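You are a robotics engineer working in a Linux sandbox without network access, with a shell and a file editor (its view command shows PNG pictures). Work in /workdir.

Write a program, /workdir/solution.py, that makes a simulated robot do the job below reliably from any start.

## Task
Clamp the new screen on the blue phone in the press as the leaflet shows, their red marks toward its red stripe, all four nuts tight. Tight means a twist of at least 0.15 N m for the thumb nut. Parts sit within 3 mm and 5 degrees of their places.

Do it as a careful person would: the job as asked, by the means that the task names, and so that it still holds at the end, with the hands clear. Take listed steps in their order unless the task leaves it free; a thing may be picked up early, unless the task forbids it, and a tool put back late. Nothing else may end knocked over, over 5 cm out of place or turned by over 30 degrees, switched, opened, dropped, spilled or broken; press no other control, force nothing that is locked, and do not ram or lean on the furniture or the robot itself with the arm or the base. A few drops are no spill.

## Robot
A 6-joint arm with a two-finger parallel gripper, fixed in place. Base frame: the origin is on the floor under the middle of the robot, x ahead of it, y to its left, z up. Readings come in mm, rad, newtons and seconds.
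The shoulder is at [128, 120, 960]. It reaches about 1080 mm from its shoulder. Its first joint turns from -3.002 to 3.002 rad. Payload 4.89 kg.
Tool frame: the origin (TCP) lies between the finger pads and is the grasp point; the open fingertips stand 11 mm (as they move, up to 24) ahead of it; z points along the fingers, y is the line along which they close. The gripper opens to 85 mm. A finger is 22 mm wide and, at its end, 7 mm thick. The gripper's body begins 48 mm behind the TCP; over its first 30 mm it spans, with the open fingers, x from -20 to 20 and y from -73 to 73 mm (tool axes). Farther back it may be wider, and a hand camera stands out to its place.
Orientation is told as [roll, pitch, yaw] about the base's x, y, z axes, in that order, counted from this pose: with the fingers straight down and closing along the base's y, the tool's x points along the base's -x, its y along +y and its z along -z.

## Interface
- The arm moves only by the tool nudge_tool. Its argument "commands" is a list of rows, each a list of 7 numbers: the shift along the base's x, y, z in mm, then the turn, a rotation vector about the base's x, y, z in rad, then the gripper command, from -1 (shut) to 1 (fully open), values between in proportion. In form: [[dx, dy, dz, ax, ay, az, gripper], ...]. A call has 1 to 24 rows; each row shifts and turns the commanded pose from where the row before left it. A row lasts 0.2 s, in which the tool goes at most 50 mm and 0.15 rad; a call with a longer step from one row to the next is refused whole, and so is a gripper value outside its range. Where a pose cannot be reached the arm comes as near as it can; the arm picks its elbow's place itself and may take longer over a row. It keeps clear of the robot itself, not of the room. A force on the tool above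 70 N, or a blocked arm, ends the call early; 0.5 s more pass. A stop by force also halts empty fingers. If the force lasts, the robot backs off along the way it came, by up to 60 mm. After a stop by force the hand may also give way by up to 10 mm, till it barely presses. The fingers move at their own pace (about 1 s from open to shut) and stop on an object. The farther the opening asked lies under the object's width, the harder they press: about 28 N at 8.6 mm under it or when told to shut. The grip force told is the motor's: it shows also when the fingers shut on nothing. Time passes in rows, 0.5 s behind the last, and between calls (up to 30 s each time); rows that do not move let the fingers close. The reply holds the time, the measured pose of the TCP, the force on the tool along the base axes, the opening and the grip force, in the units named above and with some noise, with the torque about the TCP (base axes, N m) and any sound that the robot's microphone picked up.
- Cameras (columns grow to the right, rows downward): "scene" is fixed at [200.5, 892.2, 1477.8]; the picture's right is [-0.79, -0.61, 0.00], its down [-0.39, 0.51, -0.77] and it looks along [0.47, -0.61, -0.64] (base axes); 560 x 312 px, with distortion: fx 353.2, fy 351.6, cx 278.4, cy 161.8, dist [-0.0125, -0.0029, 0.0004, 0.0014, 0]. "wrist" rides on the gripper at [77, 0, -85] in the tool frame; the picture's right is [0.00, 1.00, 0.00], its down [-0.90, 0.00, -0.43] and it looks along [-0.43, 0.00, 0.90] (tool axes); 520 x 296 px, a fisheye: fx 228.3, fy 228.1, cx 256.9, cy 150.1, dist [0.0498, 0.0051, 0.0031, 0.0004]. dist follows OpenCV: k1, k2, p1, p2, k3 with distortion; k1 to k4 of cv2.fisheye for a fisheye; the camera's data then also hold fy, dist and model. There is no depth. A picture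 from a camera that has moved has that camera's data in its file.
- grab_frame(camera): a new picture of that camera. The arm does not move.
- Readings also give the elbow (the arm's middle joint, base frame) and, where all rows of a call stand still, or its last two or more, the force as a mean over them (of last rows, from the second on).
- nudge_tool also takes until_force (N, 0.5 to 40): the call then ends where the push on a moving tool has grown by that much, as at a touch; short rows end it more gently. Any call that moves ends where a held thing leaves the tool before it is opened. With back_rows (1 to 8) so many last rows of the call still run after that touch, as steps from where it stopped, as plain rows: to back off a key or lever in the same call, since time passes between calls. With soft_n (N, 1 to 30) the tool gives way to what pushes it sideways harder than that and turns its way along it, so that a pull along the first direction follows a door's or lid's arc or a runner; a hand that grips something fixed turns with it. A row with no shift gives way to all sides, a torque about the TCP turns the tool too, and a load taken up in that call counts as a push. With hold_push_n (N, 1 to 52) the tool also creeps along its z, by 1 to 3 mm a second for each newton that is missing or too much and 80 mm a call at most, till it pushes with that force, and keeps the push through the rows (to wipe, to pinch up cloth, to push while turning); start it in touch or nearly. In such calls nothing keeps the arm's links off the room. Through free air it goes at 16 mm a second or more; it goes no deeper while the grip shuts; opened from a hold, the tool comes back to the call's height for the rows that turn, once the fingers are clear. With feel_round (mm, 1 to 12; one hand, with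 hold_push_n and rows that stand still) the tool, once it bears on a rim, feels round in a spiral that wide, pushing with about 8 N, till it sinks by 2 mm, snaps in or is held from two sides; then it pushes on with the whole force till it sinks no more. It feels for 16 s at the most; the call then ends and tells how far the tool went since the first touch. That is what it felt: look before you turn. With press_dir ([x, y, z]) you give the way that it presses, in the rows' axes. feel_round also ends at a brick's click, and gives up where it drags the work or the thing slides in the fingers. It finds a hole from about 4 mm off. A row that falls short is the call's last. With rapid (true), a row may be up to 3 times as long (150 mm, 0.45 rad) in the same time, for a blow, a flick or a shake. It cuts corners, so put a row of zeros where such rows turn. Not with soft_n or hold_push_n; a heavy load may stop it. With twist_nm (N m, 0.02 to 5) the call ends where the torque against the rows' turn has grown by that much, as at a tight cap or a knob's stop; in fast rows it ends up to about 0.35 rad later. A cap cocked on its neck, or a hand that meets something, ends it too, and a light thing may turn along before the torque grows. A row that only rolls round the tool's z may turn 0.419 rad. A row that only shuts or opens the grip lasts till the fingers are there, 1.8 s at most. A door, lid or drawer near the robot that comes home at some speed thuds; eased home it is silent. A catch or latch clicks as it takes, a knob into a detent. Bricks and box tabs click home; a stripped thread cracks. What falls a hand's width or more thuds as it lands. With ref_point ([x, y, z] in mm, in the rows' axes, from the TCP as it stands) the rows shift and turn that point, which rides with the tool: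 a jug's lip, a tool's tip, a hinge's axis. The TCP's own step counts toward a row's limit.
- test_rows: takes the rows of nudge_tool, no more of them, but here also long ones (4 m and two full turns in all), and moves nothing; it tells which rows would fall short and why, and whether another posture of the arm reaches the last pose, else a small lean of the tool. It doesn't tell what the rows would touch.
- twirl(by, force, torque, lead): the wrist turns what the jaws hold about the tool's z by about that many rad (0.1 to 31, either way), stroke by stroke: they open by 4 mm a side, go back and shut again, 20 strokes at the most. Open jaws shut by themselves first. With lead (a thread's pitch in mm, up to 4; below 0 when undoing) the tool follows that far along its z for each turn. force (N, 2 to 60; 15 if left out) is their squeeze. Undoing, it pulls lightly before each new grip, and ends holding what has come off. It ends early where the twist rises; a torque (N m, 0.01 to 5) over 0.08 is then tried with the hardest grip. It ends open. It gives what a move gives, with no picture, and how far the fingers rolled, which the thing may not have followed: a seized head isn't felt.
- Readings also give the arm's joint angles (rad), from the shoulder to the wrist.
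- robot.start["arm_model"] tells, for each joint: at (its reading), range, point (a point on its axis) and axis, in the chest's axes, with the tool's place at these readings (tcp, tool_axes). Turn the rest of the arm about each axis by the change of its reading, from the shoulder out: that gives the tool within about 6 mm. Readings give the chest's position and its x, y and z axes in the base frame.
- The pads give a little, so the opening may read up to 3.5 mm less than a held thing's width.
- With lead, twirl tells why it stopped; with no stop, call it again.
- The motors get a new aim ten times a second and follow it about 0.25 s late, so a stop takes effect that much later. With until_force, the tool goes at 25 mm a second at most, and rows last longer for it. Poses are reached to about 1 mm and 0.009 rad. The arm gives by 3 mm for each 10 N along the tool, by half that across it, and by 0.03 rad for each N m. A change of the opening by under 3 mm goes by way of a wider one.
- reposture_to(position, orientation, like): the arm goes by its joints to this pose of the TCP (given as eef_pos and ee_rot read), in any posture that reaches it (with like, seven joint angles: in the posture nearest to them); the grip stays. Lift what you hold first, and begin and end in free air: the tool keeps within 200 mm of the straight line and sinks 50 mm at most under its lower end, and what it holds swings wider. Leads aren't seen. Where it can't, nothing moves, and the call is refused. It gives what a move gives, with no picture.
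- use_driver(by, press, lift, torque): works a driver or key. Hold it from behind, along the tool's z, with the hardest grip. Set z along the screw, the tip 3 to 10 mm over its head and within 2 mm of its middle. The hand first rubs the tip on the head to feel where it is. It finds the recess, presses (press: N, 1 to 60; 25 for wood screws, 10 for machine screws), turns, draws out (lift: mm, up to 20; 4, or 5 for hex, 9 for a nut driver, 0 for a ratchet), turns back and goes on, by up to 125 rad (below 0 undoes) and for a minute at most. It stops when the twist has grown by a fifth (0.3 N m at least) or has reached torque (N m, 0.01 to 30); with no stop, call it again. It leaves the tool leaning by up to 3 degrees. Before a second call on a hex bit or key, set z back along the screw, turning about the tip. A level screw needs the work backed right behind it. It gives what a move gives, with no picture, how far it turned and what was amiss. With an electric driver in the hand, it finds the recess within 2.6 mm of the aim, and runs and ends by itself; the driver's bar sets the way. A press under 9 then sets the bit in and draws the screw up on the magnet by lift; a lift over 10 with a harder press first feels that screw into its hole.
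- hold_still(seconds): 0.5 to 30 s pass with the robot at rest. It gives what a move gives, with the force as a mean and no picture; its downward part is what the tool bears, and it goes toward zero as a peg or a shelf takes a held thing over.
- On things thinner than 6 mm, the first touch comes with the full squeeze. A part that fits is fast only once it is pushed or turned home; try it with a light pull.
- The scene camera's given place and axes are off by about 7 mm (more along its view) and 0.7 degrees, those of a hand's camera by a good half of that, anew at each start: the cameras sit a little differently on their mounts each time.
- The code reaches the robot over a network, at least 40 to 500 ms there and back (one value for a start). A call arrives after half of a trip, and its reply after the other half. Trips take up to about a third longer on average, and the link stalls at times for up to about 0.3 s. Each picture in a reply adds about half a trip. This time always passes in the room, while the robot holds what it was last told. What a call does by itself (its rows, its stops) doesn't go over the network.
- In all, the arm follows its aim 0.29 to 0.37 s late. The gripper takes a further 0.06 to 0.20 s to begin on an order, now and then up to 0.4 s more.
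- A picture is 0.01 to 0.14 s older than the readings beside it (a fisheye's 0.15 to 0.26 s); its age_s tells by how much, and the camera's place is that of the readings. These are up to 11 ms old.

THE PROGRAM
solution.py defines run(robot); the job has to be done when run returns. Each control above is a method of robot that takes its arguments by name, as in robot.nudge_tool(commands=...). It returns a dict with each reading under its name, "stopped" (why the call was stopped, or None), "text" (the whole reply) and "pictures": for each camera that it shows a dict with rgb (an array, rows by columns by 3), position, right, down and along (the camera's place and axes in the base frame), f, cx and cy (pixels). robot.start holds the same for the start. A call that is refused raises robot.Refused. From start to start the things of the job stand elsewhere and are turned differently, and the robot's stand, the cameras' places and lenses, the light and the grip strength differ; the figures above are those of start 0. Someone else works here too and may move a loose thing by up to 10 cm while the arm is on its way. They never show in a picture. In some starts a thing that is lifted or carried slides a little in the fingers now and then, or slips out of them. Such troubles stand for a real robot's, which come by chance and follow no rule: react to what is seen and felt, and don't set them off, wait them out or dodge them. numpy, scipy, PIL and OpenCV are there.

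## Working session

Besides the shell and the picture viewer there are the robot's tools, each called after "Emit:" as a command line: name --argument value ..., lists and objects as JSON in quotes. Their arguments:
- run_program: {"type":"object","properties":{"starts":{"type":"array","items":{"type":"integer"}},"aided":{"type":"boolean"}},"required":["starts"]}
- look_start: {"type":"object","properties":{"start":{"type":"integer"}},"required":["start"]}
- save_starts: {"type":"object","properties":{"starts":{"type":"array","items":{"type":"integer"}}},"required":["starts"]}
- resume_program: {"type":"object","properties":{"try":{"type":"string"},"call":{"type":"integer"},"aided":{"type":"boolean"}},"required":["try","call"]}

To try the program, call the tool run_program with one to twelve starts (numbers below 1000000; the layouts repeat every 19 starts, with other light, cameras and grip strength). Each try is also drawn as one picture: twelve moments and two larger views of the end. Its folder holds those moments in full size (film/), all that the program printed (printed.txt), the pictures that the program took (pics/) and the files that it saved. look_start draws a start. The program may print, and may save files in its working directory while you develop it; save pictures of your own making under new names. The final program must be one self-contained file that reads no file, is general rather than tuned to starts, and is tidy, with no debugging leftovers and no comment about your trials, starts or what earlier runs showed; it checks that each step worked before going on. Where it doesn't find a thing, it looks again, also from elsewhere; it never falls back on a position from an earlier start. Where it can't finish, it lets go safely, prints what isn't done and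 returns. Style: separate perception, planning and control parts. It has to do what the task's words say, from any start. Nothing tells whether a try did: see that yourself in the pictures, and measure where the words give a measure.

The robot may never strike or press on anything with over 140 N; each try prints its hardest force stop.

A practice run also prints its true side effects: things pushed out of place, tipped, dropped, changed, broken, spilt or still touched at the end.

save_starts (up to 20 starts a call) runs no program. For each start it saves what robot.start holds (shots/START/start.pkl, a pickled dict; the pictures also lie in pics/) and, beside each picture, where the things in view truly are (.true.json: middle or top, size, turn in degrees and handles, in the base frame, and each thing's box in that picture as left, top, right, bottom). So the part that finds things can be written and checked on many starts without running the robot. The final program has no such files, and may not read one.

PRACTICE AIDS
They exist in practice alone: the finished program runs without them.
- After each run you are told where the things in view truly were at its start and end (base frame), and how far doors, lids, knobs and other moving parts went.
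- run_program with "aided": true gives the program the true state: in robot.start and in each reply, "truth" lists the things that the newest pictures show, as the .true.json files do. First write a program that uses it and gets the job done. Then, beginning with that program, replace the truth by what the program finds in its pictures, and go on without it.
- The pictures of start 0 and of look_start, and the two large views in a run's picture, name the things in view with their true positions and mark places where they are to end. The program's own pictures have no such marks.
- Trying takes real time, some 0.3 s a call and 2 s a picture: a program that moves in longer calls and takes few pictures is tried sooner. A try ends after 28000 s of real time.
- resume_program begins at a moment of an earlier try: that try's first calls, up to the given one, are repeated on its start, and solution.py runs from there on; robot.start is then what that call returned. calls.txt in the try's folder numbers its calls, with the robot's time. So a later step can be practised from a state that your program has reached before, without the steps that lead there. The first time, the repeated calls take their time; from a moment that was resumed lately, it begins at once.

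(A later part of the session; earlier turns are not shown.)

```bash
cd /workdir && ls && wc -l src/*.py && cat src/a_geometry.py src/b_parts.py
```

```text
__pycache__
cal0.py
cal1.py
dev.py
devlib.py
ed.py
geo.py
lg.sh
m1.py
m2.py
m3.py
m4.py
m5.py
mk.sh
mount0.npy
o1.txt
o2.txt
pics
runs
shots
sm.sh
solution.py
src
st.py
start0
t1.py
t2.py
t3.py
t4.py
t4s.py
t5.py
t6.py
t7.py
t8.py
t9.py
v
x0.npy
x1.py
x2.py
x3.py
x4.py
x5.py
xarm.py
xlib.py
xlog.py
  212 src/a_geometry.py
   82 src/b_parts.py
  226 src/c_view.py
  203 src/d_search.py
   94 src/e_scene.py
  306 src/g_plan.py
   98 src/m_arm.py
  282 src/p_job.py
 1503 total
"""Clamp the new screen on the blue phone in the screen press, as the leaflet shows.

Leaflet order: four corner stops, phone, screen, rubber pad, pressure plate,
two clamp bars, four washers, four thumb nuts.

Lengths are in mm and angles in rad. A pose is a 4x4 matrix in the base frame. A part's
frame has its origin in the middle of its underside. The hand frame has its origin at the
TCP, y along the closing line, z up the fingers and the camera on its -x side.
"""
import itertools
from dataclasses import dataclass, replace
from functools import lru_cache

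import cv2
import numpy as np
from scipy.fft import fft2, ifft2
from scipy.ndimage import gaussian_filter1d
from scipy.optimize import linear_sum_assignment
from scipy.spatial.transform import Rotation

# ======================================================================================
# Geometry of the hand and of the parts
# ======================================================================================


def frame(x=0.0, y=0.0, z=0.0, yaw=0.0, pitch=0.0, roll=0.0):
    pose = np.eye(4)
    pose[:3, :3] = Rotation.from_euler("xyz", [roll, pitch, yaw]).as_matrix()
    pose[:3, 3] = x, y, z
    return pose


def twist(vector):
    """Pose from a shift and a rotation vector."""
    pose = np.eye(4)
    pose[:3, :3] = Rotation.from_rotvec(vector[3:]).as_matrix()
    pose[:3, 3] = vector[:3]
    return pose


def inverse(pose):
    return np.linalg.inv(pose)


def transform(pose, points):
    return np.asarray(points, float) @ pose[:3, :3].T + pose[:3, 3]


def raised(pose, height):
    return frame(z=height) @ pose


def at_height(pose, z):
    return raised(pose, z - pose[2, 3])


def at_place(pose, place):
    return frame(*(place - pose[:3, 3])) @ pose


def place_of(pose):
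    return pose[:3, 3]


def yaw_of(pose):
    return np.arctan2(pose[1, 0], pose[0, 0])


def tilt_of(pose):
    return np.arccos(np.clip(pose[2, 2], -1, 1))


def turn_between(start, end):
    """Rotation vector, in base axes, that takes one pose's axes to the other's."""
    return Rotation.from_matrix(end[:3, :3] @ start[:3, :3].T).as_rotvec()


def apart(one, other):
    """Horizontal distance between two poses."""
    return np.linalg.norm(one[:2, 3] - other[:2, 3])


def wrap(angle, period=2 * np.pi):
    return (angle + period / 2) % period - period / 2


def rectangle(length, width, x=0.0, y=0.0, corner=0.0):
    """Outline of a rectangle, with rounded corners if a radius is given."""
    points = []
    for quarter, (sx, sy) in enumerate([(1, 1), (-1, 1), (-1, -1), (1, -1)]):
        for angle in (quarter + np.linspace(0, 1, 4 if corner else 1)) * np.pi / 2:
            points.append([x + sx * (length / 2 - corner) + corner * np.cos(angle),
                           y + sy * (width / 2 - corner) + corner * np.sin(angle)])
    return np.array(points)


def circle(diameter, x=0.0, y=0.0, sides=24):
    angles = np.arange(sides) * 2 * np.pi / sides
    return np.c_[x + diameter / 2 * np.cos(angles), y + diameter / 2 * np.sin(angles)]


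def prism(outline, *heights):
    """Corners of an outline repeated at the given heights."""
    return np.vstack([np.c_[outline, np.full(len(outline), float(z))] for z in heights])


def box(xs, ys, zs):
    return np.array(list(itertools.product(xs, ys, zs)), float)


def fill_in(corners, spacing):
    """Points on all the lines between a convex piece's corners."""
    return np.vstack([np.linspace(one, other, int(np.linalg.norm(other - one) / spacing) + 2)
                      for one, other in itertools.combinations(corners, 2)])


def fingertip(gap):
    """How far the fingertips stand ahead of the TCP; they swing on 55 mm links."""
    return 24.1 - 55 + np.sqrt(55 ** 2 - ((gap - 14) / 2) ** 2)


def finger_solids(gap):
    """Convex pieces of both fingers in the hand frame: pad, knuckle and links."""
    end, half = -fingertip(gap), gap / 2
    knee = (63 + 0.1 * gap, 62 + 0.28 * gap)
    links = [(half + 2, end + 38), (half + 32, end + 44), knee, (35, 90), (13, 75), (13, 60)]
    one = [box((-11, 11), (half, half + 7), (end, end + 38)),
           box((-8, 8), (half + 7, half + 14), (end + 12, end + 38)),
           np.array([(x, y, z) for x in (-19, 19) for y, z in links], float)]
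    return one + [solid * [1, -1, 1] for solid in one]


OPEN = 85.0
PALM = box((-32, 32), (-38, 38), (62, 75))
UPPER_HAND = [box((-115, -40), (-25, 25), (70, 125)), box((35, 62), (-20, 20), (80, 130)),
              prism(circle(84, sides=8), 75, 300)]


@dataclass
class Edge:
    """A convex piece whose outline shows in pictures, and the colour change to look for there.

    With a sign, the first mix of red, green and blue is higher (+1) or lower (-1) inside the
    outline. With sign 0 any change in the mixes counts.
    """
    corners: np.ndarray
    mixes: tuple
    sign: int = 0
    solid: bool = True


def printed(outline, z, mixes, sign):
    """A flat mark or the mouth of a hole."""
    return Edge(prism(outline, z), mixes, sign, solid=False)


@dataclass(eq=False)
class Kind:
    """A kind of part, which looks the same after a turn by its period (0 if it is round).

    The colour test holds at the patch's points. The fingers close across the part's width,
    with their tips at one of the given heights over its underside. They may be shifted along
    the part, and rolled about its length by some degrees.
    """
    name: str
    size: tuple
    period: float
    edges: list
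    patch: np.ndarray
    colour_test: object
    tips: tuple = ()
    shifts: tuple = (0,)
    rolls: tuple = (0,)


@dataclass(eq=False)
class Seat:
    """Where a part belongs in the press's frame, and how far above that it meets its guides and comes to rest."""
    kind: Kind
    pose: np.ndarray
    entry: float
    rest: float = 0.0


def is_orange(rgb):
    red, green, blue = np.moveaxis(rgb, -1, 0)
    return (red > 1.3 * green) & (red > 1.8 * blue)


def is_yellow(rgb):
    red, green, blue = np.moveaxis(rgb, -1, 0)
    return (green - blue > 0.35 * green + 10) & (green > 0.68 * red) & (red > 0.85 * green)


def is_brass(rgb):
    red, green, blue = np.moveaxis(rgb, -1, 0)
    return (blue < 0.7 * green) & (green > 0.54 * red) & (red > 0.85 * green)


def is_teal(rgb):
    red, green, blue = np.moveaxis(rgb, -1, 0)
    return (green - red > 0.2 * green + 5) & (blue - red > 0.2 * blue + 5)


def is_blue(rgb):
    return rgb[..., 2] > 1.1 * rgb[..., 0]


def is_grey(rgb):
    return rgb.min(-1) > 0.55 * rgb.max(-1)


RED = ((1, -0.5, -0.5),)
BRIGHT = ((0.4, 0.4, 0.2),)
RED_ONLY = ((1, 0, 0),)
YELLOW = ((0.5, 0.5, -1),)
BRASS = ((0.5, 0.5, -1), (0.12, 0.12, 0.12))
ANY_COLOUR = ((0.6, 0, 0), (0, 0.6, 0), (0, 0, 0.6))

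FULL_TURN = 2 * np.pi
SLAB = rectangle(130, 58, corner=4)
SLAB_PATCH = rectangle(60, 20)
SLAB_SHIFTS = (0, 6, -6, 12, -12, -25)
RED_MARK = rectangle(7.5, 32, 59)
STOP_HOLE = -6.0
STOP_FIN = np.array([(x, y, z) for y in (-0.5, 13) for x, z in ((1, 16), (-1, 16), (-0.3, 18.6), (-2, 18.6))])

# A corner stop's hole is in its (-x, -y) corner and its notch opens toward (+x, +y).
STOP = Kind("corner stop", (26, 26, 19), FULL_TURN, [
    Edge(box((-13, 1), (-13, 13), (0, 16.2)), RED, 1),
    Edge(box((-13, 13), (-13, 1), (0, 16.2)), RED, 1),
    Edge(STOP_FIN, RED, 1),
    Edge(STOP_FIN[:, [1, 0, 2]], RED, 1),
    printed(rectangle(6.5, 6.5, STOP_HOLE, STOP_HOLE), 16.2, RED_ONLY, -1)],
    prism([(-8, 6), (6, -8), (-5, 4), (4, -5)], 16), is_orange,
    tips=(3, 8, 13), shifts=(0, 4, -4), rolls=(0, 7, -7))
# The phone and the screen have their red marks toward +x.
PHONE = Kind("blue phone", (130, 58, 8), FULL_TURN, [
    printed(RED_MARK, 8, RED, 1),
    printed(rectangle(122, 50), 8, BRIGHT, 1),
    printed(rectangle(63, 45, -6.4), 8, BRIGHT, -1),
    printed(rectangle(15.4, 16.2, -49.3), 8, RED, 1),
    printed(rectangle(20, 27, 40.1, 8), 8, RED, 1)],
    box((-30, 0, 30), (-27.3, 27.3), (8,)), is_blue, tips=(0,), shifts=SLAB_SHIFTS)
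SCREEN = Kind("new screen", (130, 58, 2), FULL_TURN, [
    printed(RED_MARK, 2, RED, 1),
    Edge(prism(SLAB, 0, 2), ANY_COLOUR)],
    box((-49, 40), (2, 5), (2,)), is_grey, tips=(-3.5, 0), shifts=SLAB_SHIFTS)
PAD = Kind("rubber pad", (130, 58, 5), np.pi, [Edge(prism(SLAB, 0, 5), YELLOW, 1)],
           prism(SLAB_PATCH, 5), is_yellow, tips=(0,), shifts=SLAB_SHIFTS)
PLATE = Kind("pressure plate", (130, 58, 8), np.pi, [Edge(prism(SLAB, 0, 8), ANY_COLOUR)],
             prism(SLAB_PATCH, 8), is_grey, tips=(0,), shifts=SLAB_SHIFTS)
BAR = Kind("clamp bar", (116, 20, 9), np.pi, [
    Edge(prism(rectangle(116, 19.8), 0, 9), BRIGHT, -1),
    printed(circle(7, 48, sides=12), 9, BRIGHT, -1),
    printed(circle(7, -48, sides=12), 9, BRIGHT, -1)],
    prism(rectangle(60, 6), 9), is_grey,
    tips=(0,), shifts=(0, 12, -12, 25, -25), rolls=(0, 4, -4, 7, -7, 10, -10))
WASHER = Kind("washer", (18, 18, 4), 0, [
    Edge(prism(circle(18), 0.6, 3.8), RED_ONLY, 1),
    printed(circle(6.7, sides=12), 3.8, RED_ONLY, -1)],
    prism(circle(12.5, sides=6), 4), is_grey, tips=(-1.5, 0))
NUT = Kind("thumb nut", (26, 26, 16), 0, [
    Edge(np.vstack([prism(circle(25.2), 6, 15), prism(circle(23.6), 16)]), BRASS),
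    printed(circle(6.2, sides=12), 16, RED_ONLY, -1)],
    prism(circle(16, sides=6), 16), is_brass, tips=(5, 9, 13), shifts=(0, 4, -4))

# The press's frame lies in the middle of its top face, with x toward the red stripe.
PRESS = Kind("press", (200, 130, 12), FULL_TURN, [
    printed(rectangle(9, 44, 90.5), 0, RED, 1),
    Edge(prism(rectangle(199.8, 129.7, corner=6), -0.2), BRIGHT)],
    prism(rectangle(3, 30, 90.5), 0), is_orange)
PEGS = [frame(-72.4, -36.4), frame(72.4, -36.4, 0, np.pi / 2),
        frame(72.4, 36.4, 0, np.pi), frame(-72.4, 36.4, 0, -np.pi / 2)]
PEG_SIZE = (6, 6, 10)
STUDS = [(30, 48), (-30, -48), (30, -48), (-30, 48)]
STUD_SIZE = (6, 6, 42)
THREAD_PITCH = 1.0

# The leaflet's frame lies in the middle of its foot, with x toward its back.
LEAFLET_SIZE = (420.0, 297.0)
LEAFLET_LEAN = np.radians(20)
# How far behind the leaflet's foot the hand may go, and from which height over the bench on.
BACK_ROOM = ((148, 0), (96, 190))

STEPS = [
    [Seat(STOP, peg @ frame(-STOP_HOLE, -STOP_HOLE), 10) for peg in PEGS],
    [Seat(PHONE, frame(), 19)],
    [Seat(SCREEN, frame(z=8), 11)],
    [Seat(PAD, frame(z=10), 9)],
    [Seat(PLATE, frame(z=15), 4)],
    [Seat(BAR, frame(x, 0, 23, np.pi / 2), 19) for x in (30, -30)],
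    [Seat(WASHER, frame(x, y, 32), 10) for x, y in STUDS],
    [Seat(NUT, frame(x, y, 36), 6, rest=4.5) for x, y in STUDS]]
```

```bash
cd /workdir && cat src/c_view.py src/d_search.py
```

```text
# ======================================================================================
# Perception: cameras and edge fitting
# ======================================================================================


class View:
    """One picture with its camera. A hand camera's view also knows what the fingers hide."""

    def __init__(self, picture, hand=None, gap=None):
        self.rgb = picture["rgb"].astype(np.float32)
        self.focal = np.array([picture["f"], picture.get("fy", picture["f"])])
        self.centre = np.array([picture["cx"], picture["cy"]])
        self.dist = np.array(picture.get("dist", np.zeros(5)), float)
        self.fisheye = picture.get("model") == "fisheye"
        axes = np.array([picture["right"], picture["down"], picture["along"]]).T
        self.told = np.eye(4)
        self.told[:3, :3] = Rotation.from_matrix(axes).as_matrix()
        self.told[:3, 3] = picture["position"]
        self.hand, self.gap = hand, gap
        self.set_mount(np.zeros(6))

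    def set_mount(self, mount):
        """Correct the told camera pose by the camera's offset on its mount."""
        self.pose = self.told @ twist(mount)
        self.clear = np.zeros(self.rgb.shape[:2], np.uint8)
        self.clear[3:-3, 3:-3] = 1
        if self.hand is None:
            return
        self.clear &= cv2.circle(np.zeros_like(self.clear), self.centre.astype(int), int(1.1 * self.focal[0]), 1, -1)
        hidden = np.zeros_like(self.clear)
        for solid in finger_solids(self.gap) + [PALM]:
            pixels = self.project(transform(self.hand, fill_in(solid, 20)))
            cv2.fillConvexPoly(hidden, cv2.convexHull(np.round(pixels).astype(np.int32)), 1)
        margin = 5 if np.any(mount) else 25
        self.clear[cv2.dilate(hidden, np.ones((margin, margin), np.uint8)) > 0] = 0

    def project(self, points):
        local = (np.asarray(points, float) - place_of(self.pose)) @ self.pose[:3, :3]
        k = self.dist
        if self.fisheye:
            radius = np.hypot(local[..., 0], local[..., 1]) + 1e-9
            angle = np.arctan2(radius, local[..., 2])
            square = angle * angle
            scale = angle * (1 + square * (k[0] + square * (k[1] + square * (k[2] + square * k[3])))) / radius
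            flat = local[..., :2] * scale[..., None]
        else:
            flat = local[..., :2] / np.maximum(local[..., 2:], 1e-3)
            square = np.minimum((flat ** 2).sum(-1, keepdims=True), 2.0)
            flat = flat * (1 + square * (k[0] + square * k[1]))
        return flat * self.focal + self.centre

    def sees(self, pixels):
        """Which of the pixels lie in the picture and aren't hidden by the fingers."""
        cols = np.clip(np.round(pixels[..., 0]), 0, self.clear.shape[1] - 1).astype(int)
        rows = np.clip(np.round(pixels[..., 1]), 0, self.clear.shape[0] - 1).astype(int)
        return self.clear[rows, cols] > 0

    def sample(self, pixels):
        pixels = pixels.astype(np.float32)
        return cv2.remap(self.rgb, pixels[..., 0], pixels[..., 1], cv2.INTER_CUBIC,
                         borderMode=cv2.BORDER_REPLICATE)

    def colours(self, points):
        """Colours at those of the points that are in sight."""
        pixels = self.project(points)
        return self.sample(pixels[None])[0][self.sees(pixels)]


def outline_points(view, kind, pose):
    """Points along a part's outlines as this view sees them.

    Returns, for each edge of the kind, the edge with its points and tangents in the part's frame.
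    """
    to_camera = inverse(view.pose) @ pose

    def flatten(points):
        local = transform(to_camera, points)
        return local[:, :2] / np.maximum(local[:, 2:], 1.0) * view.focal[0]

    hulls = []
    for edge in kind.edges:
        flat = flatten(edge.corners).astype(np.float32)
        order = cv2.convexHull(flat, returnPoints=False).ravel()
        hulls.append((edge.corners[order], flat[order]))
    found = []
    for edge, (corners, flat) in zip(kind.edges, hulls):
        spans = np.roll(corners, -1, axis=0) - corners
        lengths = np.linalg.norm(view.project(transform(pose, corners + spans))
                                 - view.project(transform(pose, corners)), axis=1)
        counts = np.clip((lengths / 2.5).astype(int), 1, 40)
        side = np.repeat(np.arange(len(corners)), counts)
        shares = np.concatenate([(np.arange(count) + 1) / (count + 1) for count in counts])
        points = corners[side] + shares[:, None] * spans[side]
        keep = lengths[side] > 0.3
        for other, (_, around) in zip(kind.edges, hulls):
            if other is not edge and edge.solid and other.solid:
                along = np.roll(around, -1, axis=0) - around
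                along /= np.linalg.norm(along, axis=1, keepdims=True) + 1e-9
                offset = flatten(points)[:, None] - around
                keep &= (along[:, 0] * offset[..., 1] - along[:, 1] * offset[..., 0]).min(1) < 0.05
        tangents = spans[side] / (np.linalg.norm(spans[side], axis=1, keepdims=True) + 1e-9)
        found.append((edge, points[keep], tangents[keep]))
    return found


@dataclass
class Matches:
    """Outline points of one part paired with the edges that one view shows next to them."""
    view: View
    points: np.ndarray
    pixels: np.ndarray
    normals: np.ndarray
    strength: np.ndarray
    edge_index: np.ndarray
    share_seen: float

    def errors(self, pose):
        return ((self.view.project(transform(pose, self.points)) - self.pixels) * self.normals).sum(1)

    def rates(self, pose, pivot):
        """How the errors change as the part shifts along and turns about the pivot's axes."""
        points = transform(pose, self.points)
        moved = self.view.project(points[:, None] + 0.01 * pivot[:3, :3].T) - self.view.project(points)[:, None]
        shift = (moved * self.normals[:, None]).sum(2) / 0.01
        return np.c_[shift, np.cross(transform(inverse(pivot), points), shift)]


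def match_edges(view, kind, pose, reach):
    """Search up to reach pixels across a part's outlines for the edges in the picture."""
    step = 0.25
    offsets = np.arange(-reach - 2, reach + 2 + step / 2, step)
    nearness = np.exp(-0.5 * (offsets / (1.2 * reach)) ** 2) * (np.abs(offsets) <= reach)
    columns, total = [], 0
    for index, (edge, points, tangents) in enumerate(outline_points(view, kind, pose)):
        total += len(points)
        pixels = view.project(transform(pose, points))
        along = view.project(transform(pose, points + 0.1 * tangents)) - pixels
        normals = along[:, ::-1] * [1, -1] / (np.linalg.norm(along, axis=1, keepdims=True) + 1e-9)
        seen = view.sees(pixels) & view.sees(pixels + 2 * normals) & view.sees(pixels - 2 * normals)
        if not seen.any():
            continue
        points, pixels, normals = points[seen], pixels[seen], normals[seen]
        probes = pixels[:, None] + offsets[None, :, None] * normals[:, None]
        profiles = view.sample(probes) @ np.array(edge.mixes, np.float32).T
        slopes = gaussian_filter1d(profiles, 0.7 / step, axis=1, order=1, mode="nearest") / step
        response = -edge.sign * slopes[..., 0] if edge.sign else np.linalg.norm(slopes, axis=2)
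        peaks = (response >= np.roll(response, 1, 1)) & (response >= np.roll(response, -1, 1))
        score = np.maximum(response, 0) * peaks * nearness * view.sees(probes)
        best = np.clip(score.argmax(1), 1, len(offsets) - 2)
        rows = np.arange(len(best))
        before, peak, after = (response[rows, best + shift] for shift in (-1, 0, 1))
        shift = np.clip(0.5 * (after - before) / np.maximum(2 * peak - before - after, 1e-6), -1, 1)
        found = pixels + (offsets[best] + shift * step)[:, None] * normals
        columns.append((points, found, normals, peak * (score[rows, best] > 0), np.full(len(best), index)))
    if not columns:
        return None
    joined = [np.concatenate(column) for column in zip(*columns)]
    return Matches(view, *joined, share_seen=len(joined[0]) / total)


@dataclass(eq=False)
class Thing:
    """A part at a pose, with how well the pictures bore that pose out, and its seat once it is mounted."""
    kind: Kind
    pose: np.ndarray
    support: float = 0.0
    share_seen: float = 0.0
    seat: Seat = None


ON_BENCH = (30, 30, 0, 0, 0, 1)
ANY_HEIGHT = (30, 30, 30, 0, 0, 1)
ANY_POSE = (30, 30, 30, 0.3, 0.3, 1)
IN_FINGERS = (2, 0.5, 1, 0, 0.05, 0.02)
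MOUNT_SPREAD = (5, 5, 9, 0.01, 0.01, 0.01)
BLUR_SPREAD = 0.3
WEAKEST_EDGE = 2.5
FAIR_SUPPORT, GOOD_SUPPORT = 0.6, 0.7


def fit(things, views, spread=ON_BENCH, reaches=(6, 3, 2), axes=None, mount=None):
    """Move the things until their outlines lie on the edges in the views.

    spread tells how far a thing may be off along and about each of its axes (or the given
    axes); 0 fixes that freedom. With mount, the camera's offset is fitted too, and returned.
    Each thing's seventh unknown is the amount by which blur swells its outline.
    """
    first = [thing.pose for thing in things]
    pivots = [pose if axes is None else at_place(axes, place_of(pose)) for pose in first]
    scale = np.concatenate([(*spread[:5], spread[5] * bool(thing.kind.period), BLUR_SPREAD) for thing in things]
                           + [np.multiply(MOUNT_SPREAD, mount is not None)])
    state = np.r_[np.zeros(7 * len(things)), np.zeros(6) if mount is None else mount]
    free = scale > 0
    pairs = []
    for reach in reaches:
        pairs = [(index, match) for index, thing in enumerate(things) for view in views
                 if (match := match_edges(view, thing.kind, thing.pose, reach))]
        for slack in np.linspace(reach / 2, max(0.35, reach / 6), 5):
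            normal = np.diag(0.25 / np.where(free, scale, 1) ** 2)
            pull = normal @ state
            for index, match in pairs:
                own = slice(7 * index, 7 * index + 7)
                pose = things[index].pose
                errors = match.errors(pose) + state[own][6]
                rates = np.zeros((len(errors), len(state)))
                rates[:, own] = np.c_[match.rates(pose, at_place(pivots[index], place_of(pose))), np.ones(len(errors))]
                if mount is not None:
                    rates[:, -6:] = -match.rates(pose, match.view.pose)
                weights = np.clip(match.strength / 10, 0, 1) ** 2 * (match.strength > WEAKEST_EDGE)
                weighted = rates.T * weights / (1 + (errors / slack) ** 2)
                normal, pull = normal + weighted @ rates, pull + weighted @ errors
            state[free] -= np.linalg.solve(normal[np.ix_(free, free)], pull[free])
            for index, thing in enumerate(things):
                change = twist(state[7 * index:7 * index + 6])
                thing.pose = pivots[index] @ change @ inverse(pivots[index]) @ first[index]
            for view in views if mount is not None else ():
                view.set_mount(state[-6:])
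    for index, thing in enumerate(things):
        own = [match for owner, match in pairs if owner == index]
        good = [(np.abs(match.errors(thing.pose) + state[7 * index + 6]) < 1) & (match.strength > WEAKEST_EDGE)
                for match in own]
        thing.support = float(np.concatenate(good).mean()) if own else 0.0
        thing.share_seen = max((match.share_seen for match in own), default=0.0)
    return None if mount is None else state[-6:]


# ======================================================================================
# Perception: searching for the things
# ======================================================================================


def level_grid(low, high, z, cell):
    """Points of a level rectangle, indexed by x and y."""
    xs, ys = np.meshgrid(np.arange(low[0], high[0], cell), np.arange(low[1], high[1], cell), indexing="ij")
    return np.dstack([xs, ys, np.full_like(xs, z)])


def top_view(view, grid):
    """The picture as if it were painted on the grid, and which cells it covers."""
    pixels = view.project(grid)
    ahead = (grid - place_of(view.pose)) @ view.pose[:3, 2] > 0
    return view.sample(pixels), view.sees(pixels) & ahead


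def spot_pad(view, z):
    """Where the yellow pad on its teal mat would be if it lay at this height, or None."""
    cell = 4.0
    grid = level_grid((100, -1100), (1300, 1100), z, cell)
    rgb, seen = top_view(view, grid)
    count, labels = cv2.connectedComponents((is_yellow(rgb) & seen).astype(np.uint8))
    teal, best, best_score = is_teal(rgb) & seen, None, 0.1
    for label in range(1, count):
        blob = labels == label
        size = blob.sum() * cell ** 2 / (PAD.size[0] * PAD.size[1])
        if 0.3 < size < 3:
            around = (cv2.dilate(blob.astype(np.uint8), np.ones((11, 11), np.uint8)) > 0) & ~blob
            score = teal[around].mean() * min(size, 1 / size)
            if score > best_score:
                best, best_score = grid[blob].mean(0), score
    return best


def edge_field(views, grid, mixes, sign):
    """Outward direction and sureness of the edges that the views agree on in the grid's plane.

    The numbers are complex. With sign 0, edges of either sign count and the angles are doubled.
    """
    total, weights = np.zeros(grid.shape[:2], np.complex64), 1e-9
    for view in views:
        rgb, seen = top_view(view, grid)
        planes = cv2.GaussianBlur(rgb, (0, 0), 0.8) @ np.array(mixes, np.float32).T
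        slopes = np.gradient(planes, axis=0) + 1j * np.gradient(planes, axis=1)
        if sign:
            sureness = -sign * slopes[..., 0] / (np.abs(slopes[..., 0]) + WEAKEST_EDGE)
        else:
            sureness = (slopes ** 2).sum(-1) / ((np.abs(slopes) ** 2).sum(-1) + WEAKEST_EDGE ** 2)
        sight = place_of(view.pose) - grid
        weight = np.abs(sight[..., 2]) ** 3 / (sight ** 2).sum(-1) ** 2
        weight *= cv2.erode(seen.astype(np.uint8), np.ones((3, 3)))
        total, weights = total + weight * sureness, weights + weight
    return (total / weights).astype(np.complex64)


def template(kind, spacing):
    """For each edge of a kind: its mixes and sign, and its outline from above in complex numbers.

    A solid's top may be lighter or darker than its sides, so its sign is left open.
    """
    hulls = [cv2.convexHull(edge.corners[:, :2].astype(np.float32))[:, 0] for edge in kind.edges]
    for edge, hull in zip(kind.edges, hulls):
        corners = np.append(hull @ [1, 1j], hull[0] @ [1, 1j])
        run = np.r_[0, np.cumsum(np.abs(np.diff(corners)))]
        stations = np.arange(spacing / 2, run[-1], spacing)
        points = np.interp(stations, run, corners)
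        normals = -1j * np.exp(1j * np.angle(np.diff(corners)))[np.searchsorted(run, stations) - 1]
        outer = np.ones(len(points), bool)
        for other, around in zip(kind.edges, hulls):
            if other is not edge and edge.solid and other.solid:
                outer &= [cv2.pointPolygonTest(around, (point.real, point.imag), True) < -0.1
                          for point in points + normals / 2]
        if outer.any():
            yield (edge.mixes, 0 if edge.solid else edge.sign), points[outer], normals[outer]


def likely_poses(kind, views, low, high, z, count):
    """The poses in a rectangle, with the underside at height z, that match a kind best, with their scores."""
    cell = float(np.clip(kind.size[0] / 45, 1.25, 3))
    margin = 0.6 * kind.size[0]
    top = max(edge.corners[:, 2].max() for edge in kind.edges if edge.corners[:, 2].max() < 17)
    grid = level_grid(np.subtract(low, margin), np.add(high, margin), z + top, cell)
    shape = [cv2.getOptimalDFTSize(size) for size in grid.shape[:2]]
    outlines = list(template(kind, cell / 2))
    shares = np.sqrt([len(points) for _, points, _ in outlines])
    spectra = {key: fft2(edge_field(views, grid, *key), shape) for key in {key for key, _, _ in outlines}}
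    yaws = np.arange(0, kind.period or 1e-3, 3.0 * cell / kind.size[0])
    best, best_yaw = np.full(grid.shape[:2], -1.0), np.zeros(grid.shape[:2])
    for yaw in yaws:
        kernels = {key: np.zeros(shape, np.complex64) for key in spectra}
        for (key, points, normals), share in zip(outlines, shares / shares.sum()):
            cells = np.round(points * np.exp(1j * yaw) / cell)
            np.add.at(kernels[key], (cells.real.astype(int), cells.imag.astype(int)),
                      (normals * np.exp(1j * yaw)) ** (1 if key[1] else 2) * share / len(points))
        score = ifft2(sum(spectra[key] * fft2(kernel).conj() for key, kernel in kernels.items())).real
        score = score[:grid.shape[0], :grid.shape[1]]
        best_yaw[score > best], best = yaw, np.maximum(best, score)
    best[((grid[..., :2] < low) | (grid[..., :2] > high)).any(-1)] = -1
    found = []
    for _ in range(count):
        peak = np.unravel_index(best.argmax(), best.shape)
        found.append((float(best[peak]), frame(*grid[peak][:2], z, best_yaw[peak])))
        best[np.linalg.norm(grid - grid[peak], axis=-1) < 0.8 * kind.size[1]] = -1
    return found


def best_views(views, pose, count=5):
    """The views that show a place from nearest and most nearly from above."""
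    place = place_of(pose)

    def merit(view):
        sight = place_of(view.pose) - place
        return view.sees(view.project(place + box((-9, 9), (-9, 9), (9,)))).mean() * sight[2] / (sight @ sight)

    return sorted((view for view in views if merit(view) > 0), key=merit, reverse=True)[:count]


def find_leaflet(views, press):
    """The foot of the leaflet behind the press: the views agree on its print only in its true plane."""
    def face(foot, half_width, cell):
        sheet = level_grid((15, -half_width), (130, half_width), 0, cell)
        return edge_field(views, transform(foot @ frame(pitch=LEAFLET_LEAN - np.pi / 2), sheet), BRIGHT, 1)

    def agreement(foot):
        return (np.abs(face(foot, 180, 3)) ** 2).mean()

    foot = press @ frame(PRESS.size[0] / 2 + 60, 0, -PRESS.size[2])
    for changes in ([frame(x) for x in range(-60, 100, 4)], [frame(yaw=yaw / 100) for yaw in range(-16, 17, 2)],
                    [frame(x) for x in range(-6, 7)], [frame(yaw=yaw / 200) for yaw in range(-3, 4)]):
        foot = max((foot @ change for change in changes), key=agreement)
    cell, span = 2, round(LEAFLET_SIZE[0] / 2)
    sides = np.abs(face(foot, LEAFLET_SIZE[0] / 2 + 100, cell).imag.mean(0))
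    shifts = np.arange(-100, 100, cell)
    return foot @ frame(y=shifts[np.argmax(sides[:-span] * sides[span:] * np.exp(-0.5 * (shifts / 50) ** 2))])


def sight_line_at(view, point, z):
    """Where the camera's line of sight through a point has the height z."""
    eye = place_of(view.pose)
    return eye + (point - eye) * (z - eye[2]) / (point[2] - eye[2])


def find_press(views, spotter, spot):
    """The press and the pad beside it, given a spot that lay in line with the pad in one view."""
    matches = []
    for z in np.arange(-150, 150, 10) + spot[2]:
        middle = sight_line_at(spotter, spot, z)[:2]
        matches += likely_poses(PAD, views, middle - 60, middle + 60, z, 1)
    pad = max(matches, key=lambda match: match[0])[1]
    score, press = likely_poses(PRESS, views, pad[:2, 3] - 320, pad[:2, 3] + 320, pad[2, 3], 1)[0]
    things = [Thing(PRESS, press), Thing(PAD, pad)]
    fit(things, views, ANY_HEIGHT)
    return things if score > 0.5 and all(has_colour(thing, views) for thing in things) else None


def calibrate(views, landmarks):
    """The hand camera's offset on its mount, from how the landmarks show in views from all sides."""
    return fit(landmarks, views, ANY_HEIGHT, (16, 11, 7, 4, 2, 2), mount=np.zeros(6))


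def has_colour(thing, views):
    """Whether a thing has its kind's colour; glare may spoil it in most of the views."""
    samples = [view.colours(transform(thing.pose, thing.kind.patch)) for view in views]
    votes = [thing.kind.colour_test(np.median(colours, axis=0)) for colours in samples if len(colours)]
    return bool(votes) and np.mean(votes) > 0.3


def measure(kind, pose, views, levels):
    """The thing near a pose. It lies flat on one of the levels unless the views say otherwise."""
    free = Thing(kind, pose)
    fit([free], views, ANY_POSE, (5, 3, 2))
    flat = [Thing(kind, frame(*sight_line_at(views[0], place_of(free.pose), z), yaw_of(free.pose)))
            for z in levels if abs(z - free.pose[2, 3]) < 9]
    if flat:
        fit(flat, views, ON_BENCH, (4, 2))
    return max(flat + [free], key=lambda thing: thing.support - 0.08 * (thing is free))


def track(thing, view):
    """The thing as a close view shows it, or None if it isn't there."""
    seen = replace(thing)
    fit([seen], [view], ON_BENCH, (6, 3, 2))
    return seen if seen.support > FAIR_SUPPORT and seen.share_seen > 0.3 else None


def find_in_hand(kind, view, in_hand):
    """A held part's pose in the hand frame. The pads centre it, but it may have slid or swung between them."""
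    if kind is WASHER:
        kind = replace(kind, edges=[replace(edge, sign=0) for edge in kind.edges])
    tries = []
    for slide, sag, swing in itertools.product((0, 4, -4), (0, -4), (0, 0.12, -0.12)):
        thing = Thing(kind, view.hand @ at_place(frame(pitch=swing) @ in_hand, place_of(in_hand) + [slide, 0, sag]))
        fit([thing], [view], IN_FINGERS, (4, 2), axes=view.hand)
        tries.append((thing.support - (0.06 if tries else 0), thing))
        if tries[0][0] > 0.85:
            break
    best = max(tries, key=lambda entry: entry[0])[1]
    seen = inverse(view.hand) @ best.pose
    return replace(best, pose=at_place(seen, place_of(seen) * [1, 0, 1]))
```

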